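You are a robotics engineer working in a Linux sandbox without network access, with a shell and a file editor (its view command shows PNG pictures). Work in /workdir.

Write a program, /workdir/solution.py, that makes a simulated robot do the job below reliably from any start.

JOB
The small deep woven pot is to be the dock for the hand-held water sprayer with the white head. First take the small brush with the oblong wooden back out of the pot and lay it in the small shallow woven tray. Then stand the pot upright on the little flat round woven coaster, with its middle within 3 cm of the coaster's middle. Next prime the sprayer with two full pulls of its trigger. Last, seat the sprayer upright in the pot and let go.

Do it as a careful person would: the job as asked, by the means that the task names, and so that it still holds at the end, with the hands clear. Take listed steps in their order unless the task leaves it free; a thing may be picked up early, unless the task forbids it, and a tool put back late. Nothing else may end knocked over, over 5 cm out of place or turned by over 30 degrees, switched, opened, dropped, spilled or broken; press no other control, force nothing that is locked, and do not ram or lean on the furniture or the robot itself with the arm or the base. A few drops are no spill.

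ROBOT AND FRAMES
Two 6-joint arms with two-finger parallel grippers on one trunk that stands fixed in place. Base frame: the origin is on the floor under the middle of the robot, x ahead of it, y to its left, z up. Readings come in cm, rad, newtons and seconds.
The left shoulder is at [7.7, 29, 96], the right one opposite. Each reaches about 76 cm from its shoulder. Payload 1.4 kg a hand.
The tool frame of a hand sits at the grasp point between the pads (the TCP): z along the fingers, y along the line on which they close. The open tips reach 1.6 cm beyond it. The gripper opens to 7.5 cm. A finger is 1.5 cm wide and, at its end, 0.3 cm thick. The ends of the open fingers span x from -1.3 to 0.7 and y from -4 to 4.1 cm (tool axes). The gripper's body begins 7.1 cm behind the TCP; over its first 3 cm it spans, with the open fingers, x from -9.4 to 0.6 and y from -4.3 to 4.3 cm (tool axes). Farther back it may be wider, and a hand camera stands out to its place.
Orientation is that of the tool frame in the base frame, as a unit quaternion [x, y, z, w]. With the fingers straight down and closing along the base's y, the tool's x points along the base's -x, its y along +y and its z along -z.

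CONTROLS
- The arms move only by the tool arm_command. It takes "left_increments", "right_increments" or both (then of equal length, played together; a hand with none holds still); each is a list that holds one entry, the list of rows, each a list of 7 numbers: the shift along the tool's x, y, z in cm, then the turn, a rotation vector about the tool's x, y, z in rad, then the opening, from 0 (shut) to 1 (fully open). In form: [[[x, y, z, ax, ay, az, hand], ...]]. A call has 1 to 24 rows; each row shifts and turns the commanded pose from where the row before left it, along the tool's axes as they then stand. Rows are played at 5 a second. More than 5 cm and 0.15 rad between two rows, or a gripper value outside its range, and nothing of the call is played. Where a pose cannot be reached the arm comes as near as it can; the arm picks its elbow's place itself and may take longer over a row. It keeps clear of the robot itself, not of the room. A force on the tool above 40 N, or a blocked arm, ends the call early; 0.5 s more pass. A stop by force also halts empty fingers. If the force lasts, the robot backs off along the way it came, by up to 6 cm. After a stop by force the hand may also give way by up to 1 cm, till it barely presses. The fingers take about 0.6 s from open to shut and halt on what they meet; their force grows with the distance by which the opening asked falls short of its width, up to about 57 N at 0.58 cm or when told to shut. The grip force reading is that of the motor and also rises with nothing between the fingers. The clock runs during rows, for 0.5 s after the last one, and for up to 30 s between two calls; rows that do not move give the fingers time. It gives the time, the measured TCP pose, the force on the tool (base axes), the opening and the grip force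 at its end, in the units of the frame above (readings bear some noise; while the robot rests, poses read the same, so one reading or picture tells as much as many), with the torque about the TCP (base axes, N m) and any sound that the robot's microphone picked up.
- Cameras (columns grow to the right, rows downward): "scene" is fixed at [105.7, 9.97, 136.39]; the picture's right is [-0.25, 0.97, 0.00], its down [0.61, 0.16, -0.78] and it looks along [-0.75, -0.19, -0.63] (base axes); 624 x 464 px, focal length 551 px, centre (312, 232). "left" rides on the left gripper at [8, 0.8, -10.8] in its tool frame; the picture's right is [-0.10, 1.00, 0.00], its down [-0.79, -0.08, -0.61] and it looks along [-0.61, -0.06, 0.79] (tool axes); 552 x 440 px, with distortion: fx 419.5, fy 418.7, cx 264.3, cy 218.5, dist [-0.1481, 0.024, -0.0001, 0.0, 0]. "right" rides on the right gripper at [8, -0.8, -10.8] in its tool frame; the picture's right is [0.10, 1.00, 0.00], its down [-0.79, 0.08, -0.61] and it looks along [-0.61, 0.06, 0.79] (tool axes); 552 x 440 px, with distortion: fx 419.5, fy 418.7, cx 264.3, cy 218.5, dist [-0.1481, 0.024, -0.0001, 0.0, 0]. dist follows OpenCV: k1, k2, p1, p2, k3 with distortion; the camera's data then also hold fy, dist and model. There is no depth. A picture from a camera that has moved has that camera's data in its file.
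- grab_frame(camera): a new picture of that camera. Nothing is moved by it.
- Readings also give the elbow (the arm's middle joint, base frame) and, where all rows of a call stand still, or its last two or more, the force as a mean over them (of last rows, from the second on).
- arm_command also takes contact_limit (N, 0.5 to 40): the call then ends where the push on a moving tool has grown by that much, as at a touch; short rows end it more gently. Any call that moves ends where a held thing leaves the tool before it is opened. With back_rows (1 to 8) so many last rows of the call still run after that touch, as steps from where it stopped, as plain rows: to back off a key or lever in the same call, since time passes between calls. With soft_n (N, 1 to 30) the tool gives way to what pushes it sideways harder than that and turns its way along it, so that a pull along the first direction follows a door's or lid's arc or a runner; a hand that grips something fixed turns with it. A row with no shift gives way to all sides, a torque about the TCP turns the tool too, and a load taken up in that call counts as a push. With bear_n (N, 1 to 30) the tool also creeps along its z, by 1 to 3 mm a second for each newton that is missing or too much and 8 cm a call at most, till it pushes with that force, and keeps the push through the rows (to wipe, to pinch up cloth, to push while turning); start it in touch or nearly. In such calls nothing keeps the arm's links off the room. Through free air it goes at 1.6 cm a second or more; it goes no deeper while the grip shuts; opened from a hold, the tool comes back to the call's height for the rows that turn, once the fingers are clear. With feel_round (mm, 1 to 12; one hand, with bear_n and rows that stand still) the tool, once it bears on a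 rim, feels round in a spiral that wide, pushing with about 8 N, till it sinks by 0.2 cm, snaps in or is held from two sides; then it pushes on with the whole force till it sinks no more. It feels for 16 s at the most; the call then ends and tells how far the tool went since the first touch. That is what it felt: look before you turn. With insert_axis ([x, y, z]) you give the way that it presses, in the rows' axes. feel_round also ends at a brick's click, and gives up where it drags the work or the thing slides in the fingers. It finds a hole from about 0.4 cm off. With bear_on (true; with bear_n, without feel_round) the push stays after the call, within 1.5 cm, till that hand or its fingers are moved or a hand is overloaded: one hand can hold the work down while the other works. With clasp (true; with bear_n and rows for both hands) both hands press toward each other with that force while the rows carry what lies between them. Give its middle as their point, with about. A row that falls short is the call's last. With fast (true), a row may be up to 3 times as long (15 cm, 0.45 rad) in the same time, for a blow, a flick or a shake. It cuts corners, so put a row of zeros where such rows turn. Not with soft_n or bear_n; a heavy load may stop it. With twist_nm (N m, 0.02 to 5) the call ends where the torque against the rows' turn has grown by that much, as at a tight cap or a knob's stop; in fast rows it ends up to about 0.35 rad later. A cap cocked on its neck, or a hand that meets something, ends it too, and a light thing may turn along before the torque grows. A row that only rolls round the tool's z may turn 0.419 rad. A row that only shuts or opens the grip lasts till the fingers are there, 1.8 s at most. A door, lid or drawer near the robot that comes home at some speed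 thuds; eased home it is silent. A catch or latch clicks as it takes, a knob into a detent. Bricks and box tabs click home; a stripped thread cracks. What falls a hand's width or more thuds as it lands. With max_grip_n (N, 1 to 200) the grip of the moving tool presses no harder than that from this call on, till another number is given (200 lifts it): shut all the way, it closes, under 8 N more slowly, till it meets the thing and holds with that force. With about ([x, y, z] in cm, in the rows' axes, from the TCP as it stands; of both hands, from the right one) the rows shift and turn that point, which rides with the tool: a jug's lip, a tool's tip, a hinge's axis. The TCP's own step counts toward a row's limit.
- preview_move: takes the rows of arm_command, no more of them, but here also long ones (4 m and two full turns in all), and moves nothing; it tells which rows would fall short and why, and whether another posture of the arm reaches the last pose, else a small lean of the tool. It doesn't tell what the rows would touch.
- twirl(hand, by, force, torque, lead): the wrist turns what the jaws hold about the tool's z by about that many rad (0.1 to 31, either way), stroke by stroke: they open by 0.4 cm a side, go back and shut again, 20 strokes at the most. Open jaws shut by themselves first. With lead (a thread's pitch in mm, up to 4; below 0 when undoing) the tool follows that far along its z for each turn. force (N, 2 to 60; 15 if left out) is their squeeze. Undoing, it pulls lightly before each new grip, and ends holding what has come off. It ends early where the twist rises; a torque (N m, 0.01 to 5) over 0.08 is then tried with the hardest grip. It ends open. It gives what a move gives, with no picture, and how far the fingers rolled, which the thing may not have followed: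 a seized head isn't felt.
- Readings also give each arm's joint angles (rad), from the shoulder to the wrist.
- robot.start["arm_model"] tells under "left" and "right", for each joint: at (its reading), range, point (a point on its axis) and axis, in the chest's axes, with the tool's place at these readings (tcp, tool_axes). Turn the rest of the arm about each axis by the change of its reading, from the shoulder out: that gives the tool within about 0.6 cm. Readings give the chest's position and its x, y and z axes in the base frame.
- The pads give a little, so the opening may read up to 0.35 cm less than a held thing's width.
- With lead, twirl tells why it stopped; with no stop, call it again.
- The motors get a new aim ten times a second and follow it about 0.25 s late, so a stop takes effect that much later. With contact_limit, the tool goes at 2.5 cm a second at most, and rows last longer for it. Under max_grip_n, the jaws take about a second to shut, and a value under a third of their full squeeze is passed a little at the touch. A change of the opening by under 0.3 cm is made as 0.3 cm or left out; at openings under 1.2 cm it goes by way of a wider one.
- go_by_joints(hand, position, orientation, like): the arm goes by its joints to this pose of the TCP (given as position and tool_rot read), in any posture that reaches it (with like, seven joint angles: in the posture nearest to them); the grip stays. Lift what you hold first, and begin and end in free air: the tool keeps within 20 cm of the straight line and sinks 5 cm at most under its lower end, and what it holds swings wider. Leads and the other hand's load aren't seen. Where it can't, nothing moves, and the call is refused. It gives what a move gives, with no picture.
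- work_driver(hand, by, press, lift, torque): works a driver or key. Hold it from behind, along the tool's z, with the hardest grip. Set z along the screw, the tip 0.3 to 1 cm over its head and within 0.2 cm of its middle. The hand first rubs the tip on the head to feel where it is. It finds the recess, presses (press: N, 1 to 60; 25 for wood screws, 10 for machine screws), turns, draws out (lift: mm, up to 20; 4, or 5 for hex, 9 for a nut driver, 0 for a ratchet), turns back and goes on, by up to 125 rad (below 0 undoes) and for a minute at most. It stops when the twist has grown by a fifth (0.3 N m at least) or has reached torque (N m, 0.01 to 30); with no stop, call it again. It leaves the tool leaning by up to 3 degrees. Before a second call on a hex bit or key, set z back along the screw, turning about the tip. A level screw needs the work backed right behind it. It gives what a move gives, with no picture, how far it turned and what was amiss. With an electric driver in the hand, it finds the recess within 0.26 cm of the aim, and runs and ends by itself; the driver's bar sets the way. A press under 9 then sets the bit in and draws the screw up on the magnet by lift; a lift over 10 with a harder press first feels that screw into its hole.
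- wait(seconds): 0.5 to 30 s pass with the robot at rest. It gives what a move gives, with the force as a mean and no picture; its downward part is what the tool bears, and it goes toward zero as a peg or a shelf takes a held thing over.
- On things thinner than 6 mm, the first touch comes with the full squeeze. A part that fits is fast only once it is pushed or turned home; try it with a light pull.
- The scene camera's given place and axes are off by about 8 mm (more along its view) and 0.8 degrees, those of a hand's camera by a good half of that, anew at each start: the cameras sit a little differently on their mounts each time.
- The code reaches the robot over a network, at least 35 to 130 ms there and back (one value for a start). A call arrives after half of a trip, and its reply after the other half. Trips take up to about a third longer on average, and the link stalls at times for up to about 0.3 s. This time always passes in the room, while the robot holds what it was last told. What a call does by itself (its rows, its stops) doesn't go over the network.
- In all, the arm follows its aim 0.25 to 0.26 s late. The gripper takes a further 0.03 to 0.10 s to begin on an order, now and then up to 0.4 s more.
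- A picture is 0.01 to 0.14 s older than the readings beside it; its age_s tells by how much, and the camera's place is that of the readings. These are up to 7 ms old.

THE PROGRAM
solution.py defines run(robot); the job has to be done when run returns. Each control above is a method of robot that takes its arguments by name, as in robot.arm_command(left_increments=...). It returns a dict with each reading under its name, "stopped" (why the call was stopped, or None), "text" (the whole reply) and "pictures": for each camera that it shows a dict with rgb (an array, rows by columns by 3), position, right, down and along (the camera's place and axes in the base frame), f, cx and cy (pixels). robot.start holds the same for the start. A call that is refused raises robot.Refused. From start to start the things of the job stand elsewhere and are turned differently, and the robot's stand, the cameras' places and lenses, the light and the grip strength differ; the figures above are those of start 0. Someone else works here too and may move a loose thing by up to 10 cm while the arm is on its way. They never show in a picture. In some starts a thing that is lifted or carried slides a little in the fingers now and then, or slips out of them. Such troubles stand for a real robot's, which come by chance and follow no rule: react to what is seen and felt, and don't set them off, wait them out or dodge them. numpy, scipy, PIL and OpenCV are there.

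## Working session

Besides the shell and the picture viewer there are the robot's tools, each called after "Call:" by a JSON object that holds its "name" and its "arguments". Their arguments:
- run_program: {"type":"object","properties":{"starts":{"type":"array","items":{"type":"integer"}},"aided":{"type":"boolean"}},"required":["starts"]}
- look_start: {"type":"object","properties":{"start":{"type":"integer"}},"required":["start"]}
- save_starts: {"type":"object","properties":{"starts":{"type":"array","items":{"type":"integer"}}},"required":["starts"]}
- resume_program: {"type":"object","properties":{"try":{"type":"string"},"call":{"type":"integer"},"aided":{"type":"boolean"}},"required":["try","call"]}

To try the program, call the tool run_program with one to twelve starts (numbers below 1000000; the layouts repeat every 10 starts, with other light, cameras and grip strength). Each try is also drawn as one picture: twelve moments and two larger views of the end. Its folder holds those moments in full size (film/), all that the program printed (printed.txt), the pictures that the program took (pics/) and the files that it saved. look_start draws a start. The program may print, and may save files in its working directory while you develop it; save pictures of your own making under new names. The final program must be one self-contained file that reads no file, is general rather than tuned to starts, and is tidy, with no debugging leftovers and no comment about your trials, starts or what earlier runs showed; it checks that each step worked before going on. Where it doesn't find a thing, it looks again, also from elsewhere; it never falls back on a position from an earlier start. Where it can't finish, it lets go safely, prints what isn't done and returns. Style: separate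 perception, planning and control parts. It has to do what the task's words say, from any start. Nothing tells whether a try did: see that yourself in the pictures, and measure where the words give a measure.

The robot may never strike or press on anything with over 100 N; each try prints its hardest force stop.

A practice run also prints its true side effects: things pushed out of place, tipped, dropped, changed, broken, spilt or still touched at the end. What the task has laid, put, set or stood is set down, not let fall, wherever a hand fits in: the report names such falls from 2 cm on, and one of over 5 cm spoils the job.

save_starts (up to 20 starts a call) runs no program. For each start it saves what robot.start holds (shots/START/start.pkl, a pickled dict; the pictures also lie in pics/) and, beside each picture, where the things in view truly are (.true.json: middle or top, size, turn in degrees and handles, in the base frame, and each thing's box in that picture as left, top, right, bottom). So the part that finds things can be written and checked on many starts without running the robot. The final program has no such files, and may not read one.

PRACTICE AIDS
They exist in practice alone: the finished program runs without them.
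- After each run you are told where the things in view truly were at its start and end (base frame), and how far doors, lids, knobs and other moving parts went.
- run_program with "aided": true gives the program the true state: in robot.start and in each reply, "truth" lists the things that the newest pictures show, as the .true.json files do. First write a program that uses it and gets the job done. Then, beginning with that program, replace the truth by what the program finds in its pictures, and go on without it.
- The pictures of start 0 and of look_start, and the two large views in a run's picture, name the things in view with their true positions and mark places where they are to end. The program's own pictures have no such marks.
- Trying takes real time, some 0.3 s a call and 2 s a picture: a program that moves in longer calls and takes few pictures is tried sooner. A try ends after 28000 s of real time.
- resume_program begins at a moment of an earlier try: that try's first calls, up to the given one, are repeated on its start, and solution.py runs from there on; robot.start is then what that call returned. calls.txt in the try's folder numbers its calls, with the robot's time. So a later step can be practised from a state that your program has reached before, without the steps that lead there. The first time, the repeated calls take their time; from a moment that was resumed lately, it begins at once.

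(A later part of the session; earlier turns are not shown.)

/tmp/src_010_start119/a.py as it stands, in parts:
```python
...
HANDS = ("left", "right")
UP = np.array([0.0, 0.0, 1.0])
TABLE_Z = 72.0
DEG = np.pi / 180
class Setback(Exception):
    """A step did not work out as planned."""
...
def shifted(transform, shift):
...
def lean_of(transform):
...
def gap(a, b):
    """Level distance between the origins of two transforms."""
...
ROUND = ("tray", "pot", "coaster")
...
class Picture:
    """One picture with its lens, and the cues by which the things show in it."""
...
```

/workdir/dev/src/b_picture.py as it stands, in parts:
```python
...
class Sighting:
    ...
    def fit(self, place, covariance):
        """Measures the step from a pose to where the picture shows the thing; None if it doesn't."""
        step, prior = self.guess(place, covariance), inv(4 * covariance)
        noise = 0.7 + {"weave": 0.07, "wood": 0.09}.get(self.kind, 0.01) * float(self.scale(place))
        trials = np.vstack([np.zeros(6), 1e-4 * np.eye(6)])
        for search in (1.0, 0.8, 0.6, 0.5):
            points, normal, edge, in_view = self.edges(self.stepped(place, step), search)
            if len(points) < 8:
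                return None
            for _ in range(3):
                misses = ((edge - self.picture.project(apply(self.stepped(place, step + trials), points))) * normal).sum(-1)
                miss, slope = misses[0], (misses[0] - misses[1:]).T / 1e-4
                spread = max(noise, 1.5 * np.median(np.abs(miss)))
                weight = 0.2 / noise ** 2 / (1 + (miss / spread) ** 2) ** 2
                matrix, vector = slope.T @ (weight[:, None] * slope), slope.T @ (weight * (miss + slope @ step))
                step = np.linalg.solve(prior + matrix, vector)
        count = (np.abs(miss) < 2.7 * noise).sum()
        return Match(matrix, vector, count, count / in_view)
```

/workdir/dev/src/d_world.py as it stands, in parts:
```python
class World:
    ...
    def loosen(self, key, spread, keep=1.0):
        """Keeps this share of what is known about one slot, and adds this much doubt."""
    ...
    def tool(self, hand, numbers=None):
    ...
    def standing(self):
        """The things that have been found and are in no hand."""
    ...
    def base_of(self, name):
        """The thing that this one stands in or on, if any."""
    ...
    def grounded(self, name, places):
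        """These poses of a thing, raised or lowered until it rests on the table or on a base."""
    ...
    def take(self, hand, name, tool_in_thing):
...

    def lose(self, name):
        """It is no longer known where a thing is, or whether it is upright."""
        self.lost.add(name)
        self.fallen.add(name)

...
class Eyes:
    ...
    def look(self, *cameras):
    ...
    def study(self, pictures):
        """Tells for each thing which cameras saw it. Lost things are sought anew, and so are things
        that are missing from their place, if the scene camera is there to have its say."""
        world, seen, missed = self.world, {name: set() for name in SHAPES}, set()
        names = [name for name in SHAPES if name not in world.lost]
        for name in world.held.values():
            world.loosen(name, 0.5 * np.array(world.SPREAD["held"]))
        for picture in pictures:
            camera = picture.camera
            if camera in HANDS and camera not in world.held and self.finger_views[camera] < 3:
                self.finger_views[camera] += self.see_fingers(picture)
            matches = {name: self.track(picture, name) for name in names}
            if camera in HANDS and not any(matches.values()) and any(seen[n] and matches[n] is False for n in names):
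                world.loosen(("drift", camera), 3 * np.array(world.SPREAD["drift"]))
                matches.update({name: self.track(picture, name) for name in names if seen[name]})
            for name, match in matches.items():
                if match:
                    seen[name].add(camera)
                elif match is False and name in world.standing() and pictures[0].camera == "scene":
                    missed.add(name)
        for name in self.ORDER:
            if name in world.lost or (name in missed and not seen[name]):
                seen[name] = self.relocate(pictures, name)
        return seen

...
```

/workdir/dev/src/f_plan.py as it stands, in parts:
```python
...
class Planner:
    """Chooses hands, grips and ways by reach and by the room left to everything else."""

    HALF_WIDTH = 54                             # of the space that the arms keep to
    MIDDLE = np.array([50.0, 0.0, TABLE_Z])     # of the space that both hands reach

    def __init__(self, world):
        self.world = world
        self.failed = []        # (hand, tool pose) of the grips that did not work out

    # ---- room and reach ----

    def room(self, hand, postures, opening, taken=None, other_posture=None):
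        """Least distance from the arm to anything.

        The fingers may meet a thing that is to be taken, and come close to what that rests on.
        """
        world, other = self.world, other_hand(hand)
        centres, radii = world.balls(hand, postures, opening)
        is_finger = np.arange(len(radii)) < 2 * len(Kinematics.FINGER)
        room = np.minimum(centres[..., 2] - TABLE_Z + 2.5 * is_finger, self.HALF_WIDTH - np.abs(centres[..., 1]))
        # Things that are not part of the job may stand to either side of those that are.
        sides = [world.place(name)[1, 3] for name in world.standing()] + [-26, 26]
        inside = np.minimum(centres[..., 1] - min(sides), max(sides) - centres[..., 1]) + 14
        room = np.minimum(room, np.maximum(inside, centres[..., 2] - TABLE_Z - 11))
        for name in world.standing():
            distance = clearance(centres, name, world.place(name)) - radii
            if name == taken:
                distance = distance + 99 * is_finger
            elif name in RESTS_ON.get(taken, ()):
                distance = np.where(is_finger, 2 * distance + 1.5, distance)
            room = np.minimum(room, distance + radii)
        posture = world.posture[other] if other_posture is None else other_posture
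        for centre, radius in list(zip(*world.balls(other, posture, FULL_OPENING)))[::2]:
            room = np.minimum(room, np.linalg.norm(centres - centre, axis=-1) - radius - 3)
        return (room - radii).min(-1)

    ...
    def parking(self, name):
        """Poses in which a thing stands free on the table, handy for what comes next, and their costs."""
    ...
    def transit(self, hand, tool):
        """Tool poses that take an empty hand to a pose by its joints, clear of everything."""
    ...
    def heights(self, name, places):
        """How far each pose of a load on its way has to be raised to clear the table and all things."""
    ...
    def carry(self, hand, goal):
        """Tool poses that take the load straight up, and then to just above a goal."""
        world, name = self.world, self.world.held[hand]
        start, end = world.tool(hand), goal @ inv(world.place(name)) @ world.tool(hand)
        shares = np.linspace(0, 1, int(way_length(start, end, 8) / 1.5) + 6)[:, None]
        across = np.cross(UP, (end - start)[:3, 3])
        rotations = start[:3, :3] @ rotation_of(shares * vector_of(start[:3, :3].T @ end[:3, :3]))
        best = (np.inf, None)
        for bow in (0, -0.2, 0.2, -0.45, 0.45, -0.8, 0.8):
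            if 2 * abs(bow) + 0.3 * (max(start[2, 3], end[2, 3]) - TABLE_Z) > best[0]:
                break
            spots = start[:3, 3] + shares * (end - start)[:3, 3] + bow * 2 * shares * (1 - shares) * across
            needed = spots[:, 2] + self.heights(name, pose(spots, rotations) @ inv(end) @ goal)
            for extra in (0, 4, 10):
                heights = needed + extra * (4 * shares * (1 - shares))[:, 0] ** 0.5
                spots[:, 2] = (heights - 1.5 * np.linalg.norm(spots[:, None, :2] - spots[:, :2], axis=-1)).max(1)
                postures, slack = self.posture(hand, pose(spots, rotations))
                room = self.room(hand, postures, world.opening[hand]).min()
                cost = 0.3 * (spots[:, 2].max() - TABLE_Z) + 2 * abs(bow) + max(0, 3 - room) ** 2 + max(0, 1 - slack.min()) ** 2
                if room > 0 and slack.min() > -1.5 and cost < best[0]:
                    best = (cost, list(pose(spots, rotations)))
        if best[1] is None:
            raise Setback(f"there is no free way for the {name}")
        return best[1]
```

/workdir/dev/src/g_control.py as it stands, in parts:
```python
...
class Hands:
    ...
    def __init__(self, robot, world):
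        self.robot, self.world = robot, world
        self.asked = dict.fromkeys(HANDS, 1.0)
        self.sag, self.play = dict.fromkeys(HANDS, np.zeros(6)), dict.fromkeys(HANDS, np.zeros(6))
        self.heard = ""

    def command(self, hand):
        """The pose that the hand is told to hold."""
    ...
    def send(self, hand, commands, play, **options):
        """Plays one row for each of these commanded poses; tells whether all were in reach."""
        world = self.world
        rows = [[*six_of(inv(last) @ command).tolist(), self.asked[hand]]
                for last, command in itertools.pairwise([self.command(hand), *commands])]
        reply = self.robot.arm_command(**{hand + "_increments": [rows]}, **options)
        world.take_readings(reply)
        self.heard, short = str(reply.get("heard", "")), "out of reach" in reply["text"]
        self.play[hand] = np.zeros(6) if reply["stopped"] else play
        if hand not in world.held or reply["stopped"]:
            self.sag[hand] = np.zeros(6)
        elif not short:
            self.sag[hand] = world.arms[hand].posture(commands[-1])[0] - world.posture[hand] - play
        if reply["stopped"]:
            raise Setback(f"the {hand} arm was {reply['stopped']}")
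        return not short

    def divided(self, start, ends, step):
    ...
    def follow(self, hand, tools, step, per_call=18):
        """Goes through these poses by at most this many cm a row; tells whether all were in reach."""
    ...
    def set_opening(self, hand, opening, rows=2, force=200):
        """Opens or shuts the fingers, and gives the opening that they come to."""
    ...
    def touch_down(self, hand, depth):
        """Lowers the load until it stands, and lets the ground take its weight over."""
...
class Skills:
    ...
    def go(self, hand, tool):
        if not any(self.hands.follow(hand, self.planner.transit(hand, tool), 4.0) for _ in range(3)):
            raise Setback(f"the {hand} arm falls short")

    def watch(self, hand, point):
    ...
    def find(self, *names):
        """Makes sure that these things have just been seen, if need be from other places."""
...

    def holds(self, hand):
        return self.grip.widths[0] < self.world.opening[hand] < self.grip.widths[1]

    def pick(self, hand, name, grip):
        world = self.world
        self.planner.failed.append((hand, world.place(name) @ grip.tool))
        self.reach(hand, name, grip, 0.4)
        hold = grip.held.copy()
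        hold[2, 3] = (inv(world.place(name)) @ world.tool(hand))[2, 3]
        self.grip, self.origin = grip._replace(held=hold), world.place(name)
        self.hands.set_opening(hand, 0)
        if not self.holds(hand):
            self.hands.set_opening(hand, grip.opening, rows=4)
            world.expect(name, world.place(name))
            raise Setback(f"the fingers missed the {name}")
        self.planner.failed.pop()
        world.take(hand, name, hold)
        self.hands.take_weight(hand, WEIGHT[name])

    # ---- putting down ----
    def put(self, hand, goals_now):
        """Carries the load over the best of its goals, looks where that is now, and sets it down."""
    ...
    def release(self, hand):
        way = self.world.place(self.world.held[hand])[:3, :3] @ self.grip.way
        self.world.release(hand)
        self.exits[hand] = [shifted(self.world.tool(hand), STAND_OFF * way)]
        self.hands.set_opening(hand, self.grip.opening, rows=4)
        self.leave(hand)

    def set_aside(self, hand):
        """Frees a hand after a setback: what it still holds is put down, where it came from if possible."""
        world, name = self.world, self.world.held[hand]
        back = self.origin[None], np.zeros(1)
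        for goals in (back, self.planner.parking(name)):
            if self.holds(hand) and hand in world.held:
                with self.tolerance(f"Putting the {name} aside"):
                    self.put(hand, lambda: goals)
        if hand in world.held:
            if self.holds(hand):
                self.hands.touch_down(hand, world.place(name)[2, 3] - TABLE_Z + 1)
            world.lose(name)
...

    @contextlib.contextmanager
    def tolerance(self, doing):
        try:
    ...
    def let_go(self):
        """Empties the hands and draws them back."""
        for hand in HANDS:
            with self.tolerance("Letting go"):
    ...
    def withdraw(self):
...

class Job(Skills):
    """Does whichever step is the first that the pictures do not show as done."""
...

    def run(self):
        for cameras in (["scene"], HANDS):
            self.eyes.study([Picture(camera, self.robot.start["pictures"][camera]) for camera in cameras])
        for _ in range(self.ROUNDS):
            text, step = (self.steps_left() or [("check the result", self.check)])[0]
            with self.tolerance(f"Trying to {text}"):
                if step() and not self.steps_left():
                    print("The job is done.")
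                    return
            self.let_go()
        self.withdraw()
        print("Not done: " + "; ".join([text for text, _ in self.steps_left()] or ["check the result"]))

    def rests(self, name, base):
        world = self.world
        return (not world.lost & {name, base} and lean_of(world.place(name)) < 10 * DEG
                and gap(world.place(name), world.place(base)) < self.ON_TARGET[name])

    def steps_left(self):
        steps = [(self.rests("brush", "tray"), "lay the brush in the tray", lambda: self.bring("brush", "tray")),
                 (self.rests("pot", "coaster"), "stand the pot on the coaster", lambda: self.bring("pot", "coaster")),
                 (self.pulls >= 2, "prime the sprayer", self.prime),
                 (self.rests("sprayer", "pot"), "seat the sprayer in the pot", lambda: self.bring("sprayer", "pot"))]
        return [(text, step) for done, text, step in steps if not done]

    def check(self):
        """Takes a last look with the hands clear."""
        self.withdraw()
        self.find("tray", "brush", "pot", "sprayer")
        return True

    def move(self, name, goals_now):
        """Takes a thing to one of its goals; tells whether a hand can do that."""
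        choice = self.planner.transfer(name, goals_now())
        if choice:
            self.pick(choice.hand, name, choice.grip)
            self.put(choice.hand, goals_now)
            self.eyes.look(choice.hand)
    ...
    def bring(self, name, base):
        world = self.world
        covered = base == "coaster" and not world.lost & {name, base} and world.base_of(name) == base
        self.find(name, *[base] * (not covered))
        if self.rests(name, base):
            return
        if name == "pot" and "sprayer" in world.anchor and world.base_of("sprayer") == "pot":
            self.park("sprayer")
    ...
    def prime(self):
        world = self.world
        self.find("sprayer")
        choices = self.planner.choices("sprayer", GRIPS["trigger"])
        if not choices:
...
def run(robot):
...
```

```bash
cd /workdir/dev; python - <<'E'
import re
def sub(f,a,b):
    s=open(f).read(); assert s.count(a)==1,(f,a,s.count(a)); open(f,'w').write(s.replace(a,b))
P='src/f_plan.py'; G='src/g_control.py'; D='src/d_world.py'
sub(P,'''    MIDDLE = np.array([50.0, 0.0, TABLE_Z])     # of the space that both hands reach
''','''    MIDDLE = np.array([50.0, 0.0, TABLE_Z])     # of the space that both hands reach
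    TRUNK = (17.5, 87.3)                        # front and top of the plate on which the arms stand
''')
sub(P,'''        # Things that are not part of the job''','''        room = np.minimum(room, (centres[..., ::2] - self.TRUNK).max(-1))
        # Things that are not part of the job''')
sub(P,'''        """Tool poses that take the load straight up, and then to just above a goal."""''','''        """Tool poses that take the load straight up, and then over and down to just above a goal."""''')
sub(P,'''                spots[:, 2] = (heights - 1.5''','''                heights = np.maximum.accumulate(heights[::-1])[::-1] if steep else heights
                spots[:, 2] = (heights - 1.5''')
sub(P,'''            for extra in (0, 4, 10):''','''            for extra, steep in itertools.product((0, 4, 10), (True, False)):''')
sub(P,'''                cost = 0.3 * (spots[:, 2].max() - TABLE_Z) + 2 * abs(bow) + max(0, 3 - room) ** 2 + max(0, 1 - slack.min()) ** 2
''','''                cost = (0.3 * (spots[:, 2].max() - TABLE_Z) + 2 * abs(bow) + (not steep)
                        + max(0, 3 - room) ** 2 + max(0, 1 - slack.min()) ** 2)
''')
sub(D,'''    def lose(self, name):''','''    def slide(self, hand):
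        """The load has slid down between the fingers, at most to the ground."""
        name = self.held[hand]
        place = self.place(name)
        drop = np.clip((place - self.grounded(name, place))[2, 3], 0, 3.5)
        self.anchor[name] = inv(self.tool(hand)) @ shifted(place, -drop * UP)
        self.loosen(name, 3 * np.array(self.SPREAD["held"]), keep=0.0)

    def lose(self, name):''')
sub(G,'''        self.heard = ""

''','''        self.widths = {}        # for a hand with a load: the openings that tell of a good hold
        self.heard = ""

''')
sub(G,'''        if reply["stopped"]:
            raise Setback(f"the {hand} arm was {reply['stopped']}")
        return not short
''','''        if hand in self.widths and not (self.holds(hand) and reply[hand + "_finger_force"] > 10):
            del self.widths[hand]
            raise Setback(f"the {world.held[hand]} has slipped")
        if reply["stopped"]:
            raise Setback(f"the {hand} arm was {reply['stopped']}")
        return not short

    def holds(self, hand):
        return self.widths[hand][0] < self.world.opening[hand] < self.widths[hand][1]
''')
sub(G,'''        if not any(self.hands.follow(hand, self.planner.transit(hand, tool), 4.0) for _ in range(3)):
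            raise Setback(f"the {hand} arm falls short")
''','''        for _ in range(3):
            if self.hands.follow(hand, self.planner.transit(hand, tool), 4.0):
                return
            self.hands.follow(hand, [shifted(self.world.tool(hand), 3 * UP)], 1.5)
        raise Setback(f"the {hand} arm falls short")
''')
sub(G,'''    def holds(self, hand):
        return self.grip.widths[0] < self.world.opening[hand] < self.grip.widths[1]

''','')
sub(G,'''        self.hands.set_opening(hand, 0)
        if not self.holds(hand):
''','''        if not grip.widths[0] < self.hands.set_opening(hand, 0) < grip.widths[1]:
''')
sub(G,'''        world.take(hand, name, hold)
''','''        world.take(hand, name, hold)
        self.hands.widths[hand] = grip.widths
''')
sub(G,'''            if not self.holds(hand):
                raise Setback(f"the {name} has slipped")
''','')
sub(G,'''        self.world.release(hand)
''','''        self.world.release(hand)
        self.hands.widths.pop(hand, None)
''')
s=open(G).read(); a=s.index('    def set_aside'); b=s.index('    @contextlib')
s=s[:a]+'''    def still_holds(self, hand):
        """Tells whether the load is in the fingers; after a slip they may have caught it farther up."""
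        world, hands = self.world, self.hands
        if hand in world.held and hand not in hands.widths:
            width = hands.set_opening(hand, 0, rows=4)
            if width > 0.12:
                hands.widths[hand] = (width / 2, width + 1)
                world.slide(hand)
                self.grip = self.grip._replace(held=inv(world.place(world.held[hand])) @ world.tool(hand))
        return hand in hands.widths

    def set_aside(self, hand):
        """Frees a hand after a setback: what it still holds is put down, where it came from if possible."""
        world, name = self.world, self.world.held[hand]
        back = self.origin[None], np.zeros(1)
        for goals in (back, self.planner.parking(name)):
            if self.still_holds(hand) and gap(world.place(name), self.origin) > 2:
                with self.tolerance(f"Putting the {name} aside"):
                    self.eyes.look("scene", *HANDS)
                    self.put(hand, lambda: goals)
        if self.still_holds(hand):
            with self.tolerance(f"Setting the {name} down"):
                self.hands.touch_down(hand, world.place(name)[2, 3] - TABLE_Z + 3)
        if hand in world.held:
            world.lose(name)
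            self.release(hand)

'''+s[b:]
a=s.index('    def run(self):'); b=s.index('    def move(self')
s=s[:a]+'''    def run(self):
        for cameras in (["scene"], HANDS):
            self.eyes.study([Picture(camera, self.robot.start["pictures"][camera]) for camera in cameras])
        for _ in range(self.ROUNDS):
            step = self.steps_left()[0]
            with self.tolerance(f"Trying to {step.text}"):
                if not step.action:
                    self.withdraw()
                self.find(*step.things)
                if step.text != self.steps_left()[0].text:
                    continue
                if not step.action:
                    print("The job is done.")
                    return
                step.action()
            self.let_go()
        self.withdraw()
        print("Not done: " + "; ".join(step.text for step in self.steps_left()))

    def rests(self, name, base):
        world = self.world
        return (not world.lost & {name, base} and lean_of(world.place(name)) < 10 * DEG
                and gap(world.place(name), world.place(base)) < self.ON_TARGET[name])

    def steps_left(self):
        def placing(text, name, base):
            covered = base == "coaster" and not self.world.lost & {name, base} and self.world.base_of(name) == base
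            return Step(self.rests(name, base), text, [name] + [base] * (not covered), lambda: self.bring(name, base))

        steps = [placing("lay the brush in the tray", "brush", "tray"),
                 placing("stand the pot on the coaster", "pot", "coaster"),
                 Step(self.pulls >= 2, "prime the sprayer", ["sprayer"], self.prime),
                 placing("seat the sprayer in the pot", "sprayer", "pot"),
                 Step(False, "check the result", ["tray", "brush", "pot", "sprayer"], None)]
        return [step for step in steps if not step.done]

'''+s[b:]
s=s.replace('''        covered = base == "coaster" and not world.lost & {name, base} and world.base_of(name) == base
        self.find(name, *[base] * (not covered))
        if self.rests(name, base):
            return
        if name == "pot"''','''        if name == "pot"''')
s=s.replace('''        self.find("sprayer")
        choices''','''        choices''')
s=s.replace('''class Job(Skills):''','''# Whether a step is done, its words, the things that have to be seen for it, and how it is done.
Step = namedtuple("Step", "done text things action")


class Job(Skills):''')
open(G,'w').write(s)
E
./build.sh; cat t8.py; python t8.py 2>&1 | tail -45
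```

```text
1447 /workdir/solution.py
from lib import *
for s in range(10):
    d=shot(s); T=shot_truth(s); w=World(d); P=Planner(w); o=f'{s}'; t0=time.time()
    for n in SHAPES: w.expect(n,T[n])
    def desc(g,pl): t=pl@g.tool; return f"az{np.arctan2(-t[0,1],t[1,1])/DEG:4.0f} t{np.arccos(-t[2,2])/DEG:3.0f}"
    for n,b in (('brush','tray'),('pot','coaster'),('prime',0),('sprayer','pot')):
        if n=='prime':
            c,h,g=P.choices('sprayer',GRIPS['trigger'])[0]; o+=f' | prime {c:.1f} {h[0]} {desc(g,w.place("sprayer"))}'; continue
        ch=P.transfer(n,P.goals(n,b))
        if ch is None: o+=f' | {n} NONE'; w.expect(n,w.place(b)); continue
        c,h,g=ch; c2,goal=P.best_goal(h,n,g,P.goals(n,b))
        o+=f' | {n[:3]} {c:.1f} {h[0]} {desc(g,w.place(n))} > {desc(g,goal)} off{gap(goal,w.place(b)):.1f}'
        for hh,t in ((h,w.place(n)@g.held),(other_hand(h),P.rest(other_hand(h),P.MIDDLE))): w.read[hh]=t; w.posture[hh]=w.arms[hh].posture(t)[0]
        w.take(h,n,g.held); w.opening[h]=3
        try: way=np.array(P.carry(h,goal)); z=way[:,2,3]-72-g.held[2,3]; o+=f' z{z[0]:.1f},{z.max():.1f},{z[-1]:.1f}'
        except Setback as e: o+=str(e)
        w.release(h); w.expect(n,goal)
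    print(o,f'{time.time()-t0:.1f}s')
t0=time.time(); g=P.parking('sprayer'); print(len(g[0]),time.time()-t0); ch=P.transfer('sprayer',g); print(ch.cost,ch.hand,time.time()-t0)
0 | bru 1.2 r az  90 t 20 > az  60 t 20 off0.0 z8.4,8.4,4.9 | pot 0.5 r az  30 t 45 > az  20 t 45 off0.0 z2.7,2.7,2.7 | prime 1.2 r az  -0 t 84 | spr 0.5 r az  70 t 90 > az  40 t 90 off0.0 z8.6,8.6,8.6 1.8s
1 | bru 1.3 r az  90 t 20 > az  40 t 20 off0.0 z8.4,8.4,4.9 | pot 0.5 r az  30 t 45 > az  20 t 45 off0.0 z2.7,2.7,2.7 | prime 1.6 l az  -0 t 78 | spr 0.4 r az  60 t 90 > az  40 t 90 off0.0 z8.6,8.6,8.6 2.1s
2 | bru 1.7 r az  90 t 20 > az  40 t 20 off0.0 z8.4,8.4,4.9 | pot 0.5 r az  15 t 45 > az  15 t 45 off0.0 z2.7,2.7,2.7 | prime 0.3 r az  -0 t 90 | spr 0.6 r az  50 t 90 > az  30 t 90 off0.0 z8.6,8.6,8.6 1.8s
3 | bru 1.6 r az  90 t 20 > az  40 t 20 off0.0 z8.4,8.4,4.9 | pot 3.2 r az  30 t 53 > az  60 t 53 off0.0 z2.7,2.7,2.7 | prime 0.3 r az  -0 t 90 | spr 0.5 r az  50 t 90 > az  30 t 90 off0.0 z8.8,8.8,8.6 2.9s
4 | bru 1.6 r az  90 t 20 > az  40 t 20 off0.0 z8.4,8.4,4.9 | pot 1.5 r az  30 t 45 > az  40 t 45 off0.0 z2.7,2.7,2.7 | prime 0.3 r az  -0 t 90 | spr 0.6 r az  50 t 90 > az  30 t 90 off0.0 z8.6,8.6,8.6 2.3s
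5 | bru 2.0 l az -90 t 30 > az -70 t 30 off0.0 z8.4,8.4,4.9 | pot 1.0 l az -30 t 45 > az -60 t 45 off0.0 z2.7,2.7,2.7 | prime 1.6 l az  -0 t 78 | spr 1.4 l az  50 t 90 > az  10 t 90 off0.0 z8.6,8.6,8.6 2.4s
6 | bru 2.6 r az  90 t 30 > az  30 t 30 off0.0 z8.4,8.4,4.9 | pot 21.8 r az  30 t 60 > az  60 t 60 off0.8 z2.7,2.7,2.7 | prime 0.2 l az  -0 t 90 | spr 0.5 r az  50 t 90 > az  30 t 90 off0.0 z8.7,8.7,8.6 2.5s
7 | bru 2.2 r az  90 t 30 > az  50 t 30 off0.0 z8.4,8.4,4.9 | pot 17.9 l az -30 t 60 > az -40 t 60 off0.8 z2.7,2.7,2.7 | prime 0.3 l az  -0 t 84 | spr 0.5 r az  60 t 90 > az  40 t 90 off0.0 z8.7,8.7,8.6 2.8s
8 | bru 1.2 r az  90 t 20 > az  60 t 20 off0.0 z8.4,8.4,4.9 | pot 1.7 l az -45 t 45 > az -55 t 45 off0.0 z2.7,2.7,2.7 | prime 1.4 l az  -0 t 84 | spr 0.4 r az  60 t 90 > az  40 t 90 off0.0 z8.6,8.6,8.6 2.8s
9 | bru 1.5 r az  90 t 20 > az  40 t 20 off0.0 z8.4,8.4,4.9 | pot 0.5 r az  15 t 45 > az  15 t 45 off0.0 z2.7,2.7,2.7 | prime 0.5 l az  -0 t 84 | spr 0.4 r az  60 t 90 > az  40 t 90 off0.0 z8.6,8.6,8.6 2.1s
480 0.5740602016448975
1.7112717300286018 right 1.7232530117034912
```

```bash
cd /workdir/dev; python - <<'E'
def sub(f,a,b):
    s=open(f).read(); assert s.count(a)==1,(f,a,s.count(a)); open(f,'w').write(s.replace(a,b))
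P='src/f_plan.py'; G='src/g_control.py'; D='src/d_world.py'
sub(D,'''                elif match is False and name in world.standing()''','''                elif (match is False or name in ROUND) and name in world.standing()''')
sub(D,'''        """Tells for each thing which cameras saw it. Lost things are sought anew, and so are things
        that are missing from their place, if the scene camera is there to have its say."""''','''        """Tells for each thing which cameras saw it.

        Lost things are sought anew. So are, with the scene camera's help, things that are missing
        from their place, and bases whose place is hidden: they may have been moved meanwhile.
        """''')
sub(G,'''        """Empties the hands and draws them back."""
        for hand in HANDS:''','''        """Empties the hands and draws them back; each gets a second try."""
        for hand in 2 * HANDS:''')
E
./build.sh
```

```text
1450 /workdir/solution.py
```

Call:
{"name": "run_program", "arguments": {"starts": [119,120,121,122,123,124,125,126,127,128,129,130], "aided": true}}

```text
start 119: the program ran to its end; ended at 252 s after 179 calls; force stops 0; side effects: none; picture: runs/011_start119/film.png
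truly, at the start (base frame, cm): small bristle brush middle [47.0, -0.6, 74.1], turned -90.0 degrees; small woven tray middle [46.9, -31.9, 73.1], turned -36.0 degrees; woven pot middle [47.0, -0.6, 75.0], turned -90.0 degrees; woven coaster middle [64.7, -1.4, 72.2], turned 11.0 degrees; trigger of the sprayer middle [60.0, 19.3, 89.1], turned to -0.0 degrees (shut 0.0, open 20.0); water sprayer middle [60.0, 15.4, 79.8], turned -90.0 degrees; woven pot top [47.0, -0.6, 72.3], turned -90.0 degrees; spray head of the water sprayer middle [60.0, 17.1, 83.1], turned -90.0 degrees; whole vine middle [45.1, 41.3, 72.4]; whole vine middle [46.2, 42.0, 72.4]; peeled vine middle [30.6, 47.5, 72.1]
truly, at the end (base frame, cm): small bristle brush middle [46.8, -31.9, 74.1], turned -137.0 degrees; small woven tray middle [47.1, -31.8, 73.1], turned -33.0 degrees; woven pot middle [65.0, -1.1, 75.3], turned -106.0 degrees; trigger of the sprayer middle [68.1, 2.8, 89.9], turned to -0.0 degrees (shut 0.0, open 20.0); water sprayer middle [66.2, -0.6, 80.6], turned -120.0 degrees; peeled vine middle [30.6, 47.5, 72.1]; whole vine middle [45.1, 41.3, 72.4]; whole vine middle [46.2, 42.0, 72.4]; lid middle [46.0, -59.0, 83.9], turned -90.0 degrees; whole vine middle [46.2, 50.9, 72.4]; wood varnish tin middle [46.0, -59.0, 77.8], turned -90.0 degrees; long whole vine middle [30.3, 67.5, 72.2]; paint brush middle [66.0, -38.6, 72.8], turned 85.0 degrees
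truly, parts that move: trigger of the sprayer turns from 0 (shut) to 20 (open) degrees: -0 at the start, -0 to 20 on the way, -0 at the end
Trying to seat the sprayer in the pot: the sprayer has slipped
Trying to seat the sprayer in the pot: the sprayer is not where it was
Trying to seat the sprayer in the pot: the right camera does not show the sprayer
The job is done.

start 120: the program ran to its end; ended at 175 s after 126 calls; force stops 0; side effects: none; picture: runs/011_start120/film.png
truly, at the start (base frame, cm): small bristle brush middle [39.2, -4.0, 74.1], turned -90.0 degrees; small woven tray middle [37.7, -23.3, 73.1], turned -164.0 degrees; woven pot middle [39.2, -4.0, 75.0], turned -90.0 degrees; woven coaster middle [63.7, -3.6, 72.2], turned 13.0 degrees; trigger of the sprayer middle [52.2, 15.9, 89.1], turned to -0.0 degrees (shut 0.0, open 20.0); water sprayer middle [52.2, 12.0, 79.8], turned -90.0 degrees; woven pot top [39.2, -4.0, 72.3], turned -90.0 degrees; spray head of the water sprayer middle [52.2, 13.7, 83.1], turned -90.0 degrees
truly, at the end (base frame, cm): small bristle brush middle [37.6, -23.1, 74.1], turned -120.0 degrees; small woven tray middle [37.7, -23.3, 73.1], turned -164.0 degrees; woven pot middle [63.9, -3.8, 75.3], turned -110.0 degrees; trigger of the sprayer middle [65.9, 0.4, 89.9], turned to -0.0 degrees (shut 0.0, open 20.0); water sprayer middle [64.7, -3.3, 80.6], turned -108.0 degrees; lid middle [46.0, -54.0, 83.9], turned -90.0 degrees; peeled vine middle [30.6, 52.5, 72.1]; whole vine middle [45.1, 46.3, 72.4]; whole vine middle [46.2, 47.0, 72.4]; wood varnish tin middle [46.0, -54.0, 77.8], turned -90.0 degrees; whole vine middle [36.3, 61.3, 72.4]; paint brush middle [58.2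, -42.0, 72.8], turned 85.0 degrees
truly, parts that move: trigger of the sprayer turns from 0 (shut) to 20 (open) degrees: -0 at the start, -0 to 20 on the way, -0 at the end
The job is done.

start 121: the program ran to its end; ended at 181 s after 129 calls; force stops 0; side effects: none; picture: runs/011_start121/film.png
truly, at the start (base frame, cm): small bristle brush middle [38.1, 1.0, 74.1], turned -90.0 degrees; small woven tray middle [38.0, -25.3, 73.1], turned -1.0 degrees; woven pot middle [38.1, 1.0, 75.0], turned -90.0 degrees; woven coaster middle [61.7, 1.9, 72.2], turned -115.0 degrees; trigger of the sprayer middle [51.1, 20.9, 89.1], turned to -0.0 degrees (shut 0.0, open 20.0); water sprayer middle [51.1, 17.0, 79.8], turned -90.0 degrees; woven pot top [38.1, 1.0, 72.3], turned -90.0 degrees; spray head of the water sprayer middle [51.1, 18.7, 83.1], turned -90.0 degrees
truly, at the end (base frame, cm): small bristle brush middle [38.2, -25.5, 74.1], turned -141.0 degrees; small woven tray middle [38.0, -25.3, 73.1], turned -1.0 degrees; woven pot middle [61.8, 1.6, 75.3], turned -108.0 degrees; trigger of the sprayer middle [64.2, 7.0, 89.9], turned to -0.0 degrees (shut 0.0, open 20.0); water sprayer middle [63.2, 3.2, 80.6], turned -106.0 degrees; lid middle [46.0, -49.0, 83.9], turned -90.0 degrees; wood varnish tin middle [46.0, -49.0, 77.8], turned -90.0 degrees; whole vine middle [45.1, 51.3, 72.4]; whole vine middle [46.2, 52.0, 72.4]; paint brush middle [57.1, -37.0, 72.8], turned 85.0 degrees; whole vine middle [46.2, 60.9, 72.4]; spray head of the water sprayer middle [63.6, 4.8, 83.9], turned -106.0 degrees
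truly, parts that move: trigger of the sprayer turns from 0 (shut) to 20 (open) degrees: -0 at the start, -0 to 20 on the way, -0 at the end
The job is done.

start 122: the program ran to its end; ended at 183 s after 126 calls; force stops 0; side effects: none; picture: runs/011_start122/film.png
truly, at the start (base frame, cm): small bristle brush middle [47.0, -11.8, 74.1], turned -90.0 degrees; small woven tray middle [45.0, -32.4, 73.1], turned 90.0 degrees; woven pot middle [47.0, -11.8, 75.0], turned -90.0 degrees; woven coaster middle [67.9, -13.2, 72.2], turned -130.0 degrees; trigger of the sprayer middle [60.0, 8.1, 89.1], turned to -0.0 degrees (shut 0.0, open 20.0); water sprayer middle [60.0, 4.2, 79.8], turned -90.0 degrees; woven pot top [47.0, -11.8, 72.3], turned -90.0 degrees; spray head of the water sprayer middle [60.0, 5.9, 83.1], turned -90.0 degrees; lid middle [46.0, -49.0, 83.9], turned -90.0 degrees; wood varnish tin middle [46.0, -49.0, 77.8], turned -90.0 degrees
truly, at the end (base frame, cm): small bristle brush middle [45.3, -32.2, 74.1], turned -140.0 degrees; small woven tray middle [45.0, -32.4, 73.1], turned 90.0 degrees; woven pot middle [68.6, -12.9, 75.3], turned -97.0 degrees; woven coaster middle [67.9, -13.2, 72.2], turned -130.0 degrees; trigger of the sprayer middle [69.6, -8.3, 89.9], turned to -0.0 degrees (shut 0.0, open 20.0); water sprayer middle [69.0, -12.2, 80.6], turned -98.0 degrees; lid middle [46.0, -49.0, 83.9], turned -90.0 degrees; wood varnish tin middle [46.0, -49.0, 77.8], turned -90.0 degrees; whole vine middle [45.1, 51.3, 72.4]; peeled vine middle [30.6, 57.5, 72.1]; whole vine middle [46.2, 52.0, 72.4]; whole vine middle [46.2, 60.9, 72.4]
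truly, parts that move: trigger of the sprayer turns from 0 (shut) to 20 (open) degrees: -0 at the start, -0 to 20 on the way, -0 at the end
The job is done.

start 123: the program ran to its end; ended at 300 s after 226 calls; force stops 0; side effects: none; picture: runs/011_start123/film.png
truly, at the start (base frame, cm): small bristle brush middle [48.0, -9.0, 74.1], turned -90.0 degrees; small woven tray middle [50.3, -29.3, 73.1], turned -66.0 degrees; woven pot middle [48.0, -9.0, 75.0], turned -90.0 degrees; woven coaster middle [69.9, -5.9, 72.2], turned -134.0 degrees; trigger of the sprayer middle [61.0, 10.9, 89.1], turned to -0.0 degrees (shut 0.0, open 20.0); water sprayer middle [61.0, 7.0, 79.8], turned -90.0 degrees; woven pot top [48.0, -9.0, 72.3], turned -90.0 degrees; spray head of the water sprayer middle [61.0, 8.7, 83.1], turned -90.0 degrees
truly, at the end (base frame, cm): small bristle brush middle [50.7, -29.6, 74.1], turned -42.0 degrees; small woven tray middle [50.3, -29.3, 73.1], turned -66.0 degrees; woven pot middle [70.1, -5.7, 75.3], turned -121.0 degrees; trigger of the sprayer middle [72.6, -1.5, 89.9], turned to -0.0 degrees (shut 0.0, open 20.0); water sprayer middle [71.4, -5.2, 80.6], turned -108.0 degrees; whole vine middle [50.1, 41.3, 72.4]; whole vine middle [51.2, 42.0, 72.4]; lid middle [51.0, -59.0, 83.9], turned -90.0 degrees; whole vine middle [51.2, 50.9, 72.4]; wood varnish tin middle [51.0, -59.0, 77.8], turned -90.0 degrees; long whole vine middle [35.3, 67.5, 72.2]; paint brush middle [67.0, -47.0, 72.8], turned 85.0 degrees
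truly, parts that move: trigger of the sprayer turns from 0 (shut) to 20 (open) degrees: -0 at the start, -0 to 20 on the way, -0 at the end
Trying to lay the brush in the tray: the brush has slipped
Trying to lay the brush in the tray: the brush has slipped
Trying to stand the pot on the coaster: the pot has slipped
Trying to seat the sprayer in the pot: the right arm was stopped in row 6 (right hand): the arm was blocked; the commanded pose is now the measured one
The job is done.

start 124: the program ran to its end; ended at 175 s after 126 calls; force stops 0; side effects: none; picture: runs/011_start124/film.png
truly, at the start (base frame, cm): small bristle brush middle [47.0, -10.2, 74.1], turned -90.0 degrees; small woven tray middle [39.5, -27.1, 73.1], turned 92.0 degrees; woven pot middle [47.0, -10.2, 75.0], turned -90.0 degrees; woven coaster middle [71.1, -15.9, 72.2], turned 167.0 degrees; trigger of the sprayer middle [60.0, 9.7, 89.1], turned to -0.0 degrees (shut 0.0, open 20.0); water sprayer middle [60.0, 5.8, 79.8], turned -90.0 degrees; woven pot top [47.0, -10.2, 72.3], turned -90.0 degrees; lid middle [46.0, -49.0, 83.9], turned -90.0 degrees; spray head of the water sprayer middle [60.0, 7.5, 83.1], turned -90.0 degrees; wood varnish tin middle [46.0, -49.0, 77.8], turned -90.0 degrees
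truly, at the end (base frame, cm): small bristle brush middle [40.1, -27.0, 74.1], turned -150.0 degrees; small woven tray middle [39.5, -27.1, 73.1], turned 92.0 degrees; woven pot middle [71.1, -15.7, 75.3], turned -74.0 degrees; trigger of the sprayer middle [73.0, -12.3, 89.9], turned to -0.0 degrees (shut 0.0, open 20.0); water sprayer middle [71.8, -16.0, 80.6], turned -108.0 degrees; lid middle [46.0, -49.0, 83.9], turned -90.0 degrees; wood varnish tin middle [46.0, -49.0, 77.8], turned -90.0 degrees; whole vine middle [45.1, 51.3, 72.4]; whole vine middle [46.2, 52.0, 72.4]; whole vine middle [46.2, 60.9, 72.4]; whole vine middle [36.3, 66.3, 72.4]
truly, parts that move: trigger of the sprayer turns from 0 (shut) to 20 (open) degrees: -0 at the start, -0 to 20 on the way, -0 at the end
The job is done.

start 125: the program ran to its end; ended at 91 s after 70 calls; force stops 0; side effects: small bristle brush was let fall 5 cm into its place; picture: runs/011_start125/film.png
truly, at the start (base frame, cm): small bristle brush middle [47.0, 16.5, 74.1], turned -90.0 degrees; small woven tray middle [43.3, -13.7, 73.1], turned -148.0 degrees; woven pot middle [47.0, 16.5, 75.0], turned -90.0 degrees; woven coaster middle [68.6, 13.4, 72.2], turned -164.0 degrees; trigger of the sprayer middle [60.0, 36.4, 89.1], turned to -0.0 degrees (shut 0.0, open 20.0); water sprayer middle [60.0, 32.5, 79.8], turned -90.0 degrees; woven pot top [47.0, 16.5, 72.3], turned -90.0 degrees; spray head of the water sprayer middle [60.0, 34.2, 83.1], turned -90.0 degrees; whole vine middle [45.1, 51.3, 72.4]; whole vine middle [46.2, 52.0, 72.4]
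truly, at the end (base frame, cm): small bristle brush middle [46.7, 15.8, 74.1], turned -80.0 degrees; small woven tray middle [43.3, -13.7, 73.1], turned -148.0 degrees; woven pot middle [46.8, 15.7, 75.0], turned -92.0 degrees; woven coaster middle [68.6, 13.4, 72.2], turned -164.0 degrees; trigger of the sprayer middle [60.0, 36.4, 89.1], turned to -0.0 degrees (shut 0.0, open 20.0); water sprayer middle [60.0, 32.5, 79.8], turned -90.0 degrees; woven pot top [46.8, 15.7, 72.3], turned -92.0 degrees; wood varnish tin middle [46.0, -49.0, 77.8], turned -90.0 degrees; spray head of the water sprayer middle [60.0, 34.2, 83.1], turned -90.0 degrees; whole vine middle [45.1, 51.3, 72.4]; peeled vine middle [30.6, 57.5, 72.1]; whole vine middle [46.2, 52.0, 72.4]; whole vine middle [46.2, 60.9, 72.4]; whole vine middle [36.3, 66.3, 72.4]; paint brush middle [66.0, -21.5, 72.8], turned 85.0 degrees
truly, parts that move: trigger of the sprayer turns from 0 (shut) to 20 (open) degrees: -0 at the start, -0 to -0 on the way, -0 at the end
Trying to lay the brush in the tray: the brush has slipped
Trying to lay the brush in the tray: the brush is not where it was
Trying to lay the brush in the tray: the brush is not where it was
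Trying to lay the brush in the tray: no hand can take the brush
Trying to lay the brush in the tray: no hand can take the brush
Trying to lay the brush in the tray: no hand can take the brush
Trying to lay the brush in the tray: no hand can take the brush
Trying to lay the brush in the tray: no hand can take the brush
Trying to lay the brush in the tray: no hand can take the brush
Trying to lay the brush in the tray: no hand can take the brush
Trying to lay the brush in the tray: no hand can take the brush
Trying to lay the brush in the tray: no hand can take the brush
Trying to lay the brush in the tray: no hand can take the brush
Trying to lay the brush in the tray: no hand can take the brush
Trying to lay the brush in the tray: no hand can take the brush
Trying to lay the brush in the tray: no hand can take the brush
Trying to lay the brush in the tray: no hand can take the brush
Trying to lay the brush in the tray: no hand can take the brush
Not done: lay the brush in the tray; stand the pot on the coaster; prime the sprayer; seat the sprayer in the pot; check the result

start 126: the program ran to its end; ended at 227 s after 155 calls; force stops 0; side effects: none; picture: runs/011_start126/film.png
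truly, at the start (base frame, cm): small bristle brush middle [54.6, -9.0, 74.1], turned -90.0 degrees; small woven tray middle [59.3, -30.2, 73.1], turned -170.0 degrees; woven pot middle [54.6, -9.0, 75.0], turned -90.0 degrees; woven coaster middle [74.1, -5.2, 72.2], turned -151.0 degrees; trigger of the sprayer middle [67.6, 10.9, 89.1], turned to -0.0 degrees (shut 0.0, open 20.0); water sprayer middle [67.6, 7.0, 79.8], turned -90.0 degrees; woven pot top [54.6, -9.0, 72.3], turned -90.0 degrees; spray head of the water sprayer middle [67.6, 8.7, 83.1], turned -90.0 degrees
truly, at the end (base frame, cm): small bristle brush middle [59.2, -30.2, 74.1], turned -150.0 degrees; small woven tray middle [59.3, -30.2, 73.1], turned -170.0 degrees; woven pot middle [73.5, -4.9, 75.3], turned -109.0 degrees; trigger of the sprayer middle [75.8, -1.1, 89.9], turned to -0.0 degrees (shut 0.0, open 20.0); water sprayer middle [74.4, -4.8, 80.6], turned -111.0 degrees; peeled vine middle [30.6, 47.5, 72.1]; whole vine middle [45.1, 41.3, 72.4]; whole vine middle [46.2, 42.0, 72.4]; lid middle [46.0, -59.0, 83.9], turned -90.0 degrees; whole vine middle [46.2, 50.9, 72.4]; wood varnish tin middle [46.0, -59.0, 77.8], turned -90.0 degrees; long whole vine middle [30.3, 67.5, 72.2]
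truly, parts that move: trigger of the sprayer turns from 0 (shut) to 20 (open) degrees: -0 at the start, -0 to 20 on the way, -0 at the end
Trying to stand the pot on the coaster: the pot has slipped
The job is done.

start 127: the program ran to its end; ended at 189 s after 126 calls; force stops 0; side effects: none; picture: runs/011_start127/film.png
truly, at the start (base frame, cm): small bristle brush middle [52.0, -3.9, 74.1], turned -90.0 degrees; small woven tray middle [44.3, -23.5, 73.1], turned 112.0 degrees; woven pot middle [52.0, -3.9, 75.0], turned -90.0 degrees; woven coaster middle [72.4, 0.2, 72.2], turned -28.0 degrees; trigger of the sprayer middle [65.0, 16.0, 89.1], turned to -0.0 degrees (shut 0.0, open 20.0); water sprayer middle [65.0, 12.1, 79.8], turned -90.0 degrees; woven pot top [52.0, -3.9, 72.3], turned -90.0 degrees; spray head of the water sprayer middle [65.0, 13.8, 83.1], turned -90.0 degrees
truly, at the end (base frame, cm): small bristle brush middle [44.5, -23.5, 74.1], turned -120.0 degrees; small woven tray middle [44.3, -23.5, 73.1], turned 112.0 degrees; woven pot middle [72.2, -0.7, 75.3], turned -60.0 degrees; woven coaster middle [72.4, 0.2, 72.2], turned -27.0 degrees; trigger of the sprayer middle [74.5, 3.4, 89.9], turned to -0.0 degrees (shut 0.0, open 20.0); water sprayer middle [73.2, -0.3, 80.6], turned -109.0 degrees; whole vine middle [50.1, 41.3, 72.4]; whole vine middle [51.2, 42.0, 72.4]; lid middle [51.0, -59.0, 83.9], turned -90.0 degrees; whole vine middle [51.2, 50.9, 72.4]; wood varnish tin middle [51.0, -59.0, 77.8], turned -90.0 degrees; long whole vine middle [35.3, 67.5, 72.2]
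truly, parts that move: trigger of the sprayer turns from 0 (shut) to 20 (open) degrees: -0 at the start, -0 to 20 on the way, -0 at the end
The job is done.

start 128: the program ran to its end; ended at 259 s after 188 calls; force stops 0; side effects: none; picture: runs/011_start128/film.png
truly, at the start (base frame, cm): small bristle brush middle [47.0, 1.9, 74.1], turned -90.0 degrees; small woven tray middle [43.6, -22.7, 73.1], turned -8.0 degrees; woven pot middle [47.0, 1.9, 75.0], turned -90.0 degrees; woven coaster middle [66.3, 2.2, 72.2], turned -152.0 degrees; trigger of the sprayer middle [60.0, 21.8, 89.1], turned to -0.0 degrees (shut 0.0, open 20.0); water sprayer middle [60.0, 17.9, 79.8], turned -90.0 degrees; woven pot top [47.0, 1.9, 72.3], turned -90.0 degrees; spray head of the water sprayer middle [60.0, 19.6, 83.1], turned -90.0 degrees; whole vine middle [45.1, 46.3, 72.4]
truly, at the end (base frame, cm): small bristle brush middle [43.8, -22.6, 74.1], turned -119.0 degrees; small woven tray middle [43.6, -22.7, 73.1], turned -8.0 degrees; woven pot middle [66.3, 1.8, 75.3], turned -102.0 degrees; trigger of the sprayer middle [70.0, 5.5, 89.9], turned to -0.0 degrees (shut 0.0, open 20.0); water sprayer middle [67.6, 2.3, 80.6], turned -127.0 degrees; lid middle [46.0, -54.0, 83.9], turned -90.0 degrees; peeled vine middle [30.6, 52.5, 72.1]; whole vine middle [45.1, 46.3, 72.4]; wood varnish tin middle [46.0, -54.0, 77.8], turned -90.0 degrees; whole vine middle [46.2, 47.0, 72.4]; paint brush middle [66.0, -36.1, 72.8], turned 85.0 degrees
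truly, parts that move: trigger of the sprayer turns from 0 (shut) to 20 (open) degrees: -0 at the start, -0 to 20 on the way, -0 at the end
Trying to stand the pot on the coaster: the pot has slipped
Trying to seat the sprayer in the pot: the sprayer has slipped
The job is done.

start 129: the program ran to its end; ended at 210 s after 150 calls; force stops 0; side effects: none; picture: runs/011_start129/film.png
truly, at the start (base frame, cm): small bristle brush middle [47.0, -0.6, 74.1], turned -90.0 degrees; small woven tray middle [46.9, -31.9, 73.1], turned -36.0 degrees; woven pot middle [47.0, -0.6, 75.0], turned -90.0 degrees; woven coaster middle [64.7, -1.4, 72.2], turned 11.0 degrees; trigger of the sprayer middle [60.0, 19.3, 89.1], turned to -0.0 degrees (shut 0.0, open 20.0); water sprayer middle [60.0, 15.4, 79.8], turned -90.0 degrees; woven pot top [47.0, -0.6, 72.3], turned -90.0 degrees; spray head of the water sprayer middle [60.0, 17.1, 83.1], turned -90.0 degrees
truly, at the end (base frame, cm): small bristle brush middle [46.7, -31.8, 74.1], turned -139.0 degrees; small woven tray middle [46.9, -31.9, 73.1], turned -36.0 degrees; woven pot middle [64.6, -1.2, 75.3], turned -105.0 degrees; trigger of the sprayer middle [66.8, 3.1, 89.9], turned to -0.0 degrees (shut 0.0, open 20.0); water sprayer middle [65.6, -0.7, 80.6], turned -107.0 degrees; peeled vine middle [30.6, 47.5, 72.1]; whole vine middle [45.1, 41.3, 72.4]; whole vine middle [46.2, 42.0, 72.4]; lid middle [46.0, -59.0, 83.9], turned -90.0 degrees; whole vine middle [36.3, 56.3, 72.4]; whole vine middle [46.2, 50.9, 72.4]; wood varnish tin middle [46.0, -59.0, 77.8], turned -90.0 degrees; long whole vine middle [30.3, 67.5, 72.2]; paint brush middle [66.0, -38.6, 72.8],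 turned 85.0 degrees
truly, parts that move: trigger of the sprayer turns from 0 (shut) to 20 (open) degrees: -0 at the start, -0 to 20 on the way, -0 at the end
Trying to prime the sprayer: the trigger was not pulled all the way
The job is done.

start 130: the program ran to its end; ended at 251 s after 190 calls; force stops 0; side effects: none; picture: runs/011_start130/film.png
truly, at the start (base frame, cm): small bristle brush middle [39.2, -4.0, 74.1], turned -90.0 degrees; small woven tray middle [37.7, -23.3, 73.1], turned -164.0 degrees; woven pot middle [39.2, -4.0, 75.0], turned -90.0 degrees; woven coaster middle [63.7, -3.6, 72.2], turned 13.0 degrees; trigger of the sprayer middle [52.2, 15.9, 89.1], turned to -0.0 degrees (shut 0.0, open 20.0); water sprayer middle [52.2, 12.0, 79.8], turned -90.0 degrees; woven pot top [39.2, -4.0, 72.3], turned -90.0 degrees; spray head of the water sprayer middle [52.2, 13.7, 83.1], turned -90.0 degrees
truly, at the end (base frame, cm): small bristle brush middle [38.0, -23.1, 74.1], turned -140.0 degrees; small woven tray middle [37.7, -23.3, 73.1], turned -164.0 degrees; woven pot middle [64.5, -3.1, 75.3], turned -125.0 degrees; woven coaster middle [63.7, -3.6, 72.2], turned 13.0 degrees; trigger of the sprayer middle [66.3, 0.8, 89.9], turned to -0.0 degrees (shut 0.0, open 20.0); water sprayer middle [65.1, -3.0, 80.6], turned -107.0 degrees; lid middle [46.0, -54.0, 83.9], turned -90.0 degrees; peeled vine middle [30.6, 52.5, 72.1]; whole vine middle [45.1, 46.3, 72.4]; whole vine middle [46.2, 47.0, 72.4]; wood varnish tin middle [46.0, -54.0, 77.8], turned -90.0 degrees; whole vine middle [46.2, 55.9, 72.4]; whole vine middle [36.3, 61.3, 72.4]; paint brush middle [58.2, -42.0, 72.8], turned 85.0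 degrees
truly, parts that move: trigger of the sprayer turns from 0 (shut) to 20 (open) degrees: -0 at the start, -0 to 20 on the way, -0 at the end
Trying to stand the pot on the coaster: the pot has slipped
Trying to stand the pot on the coaster: the pot has slipped
The job is done.
```

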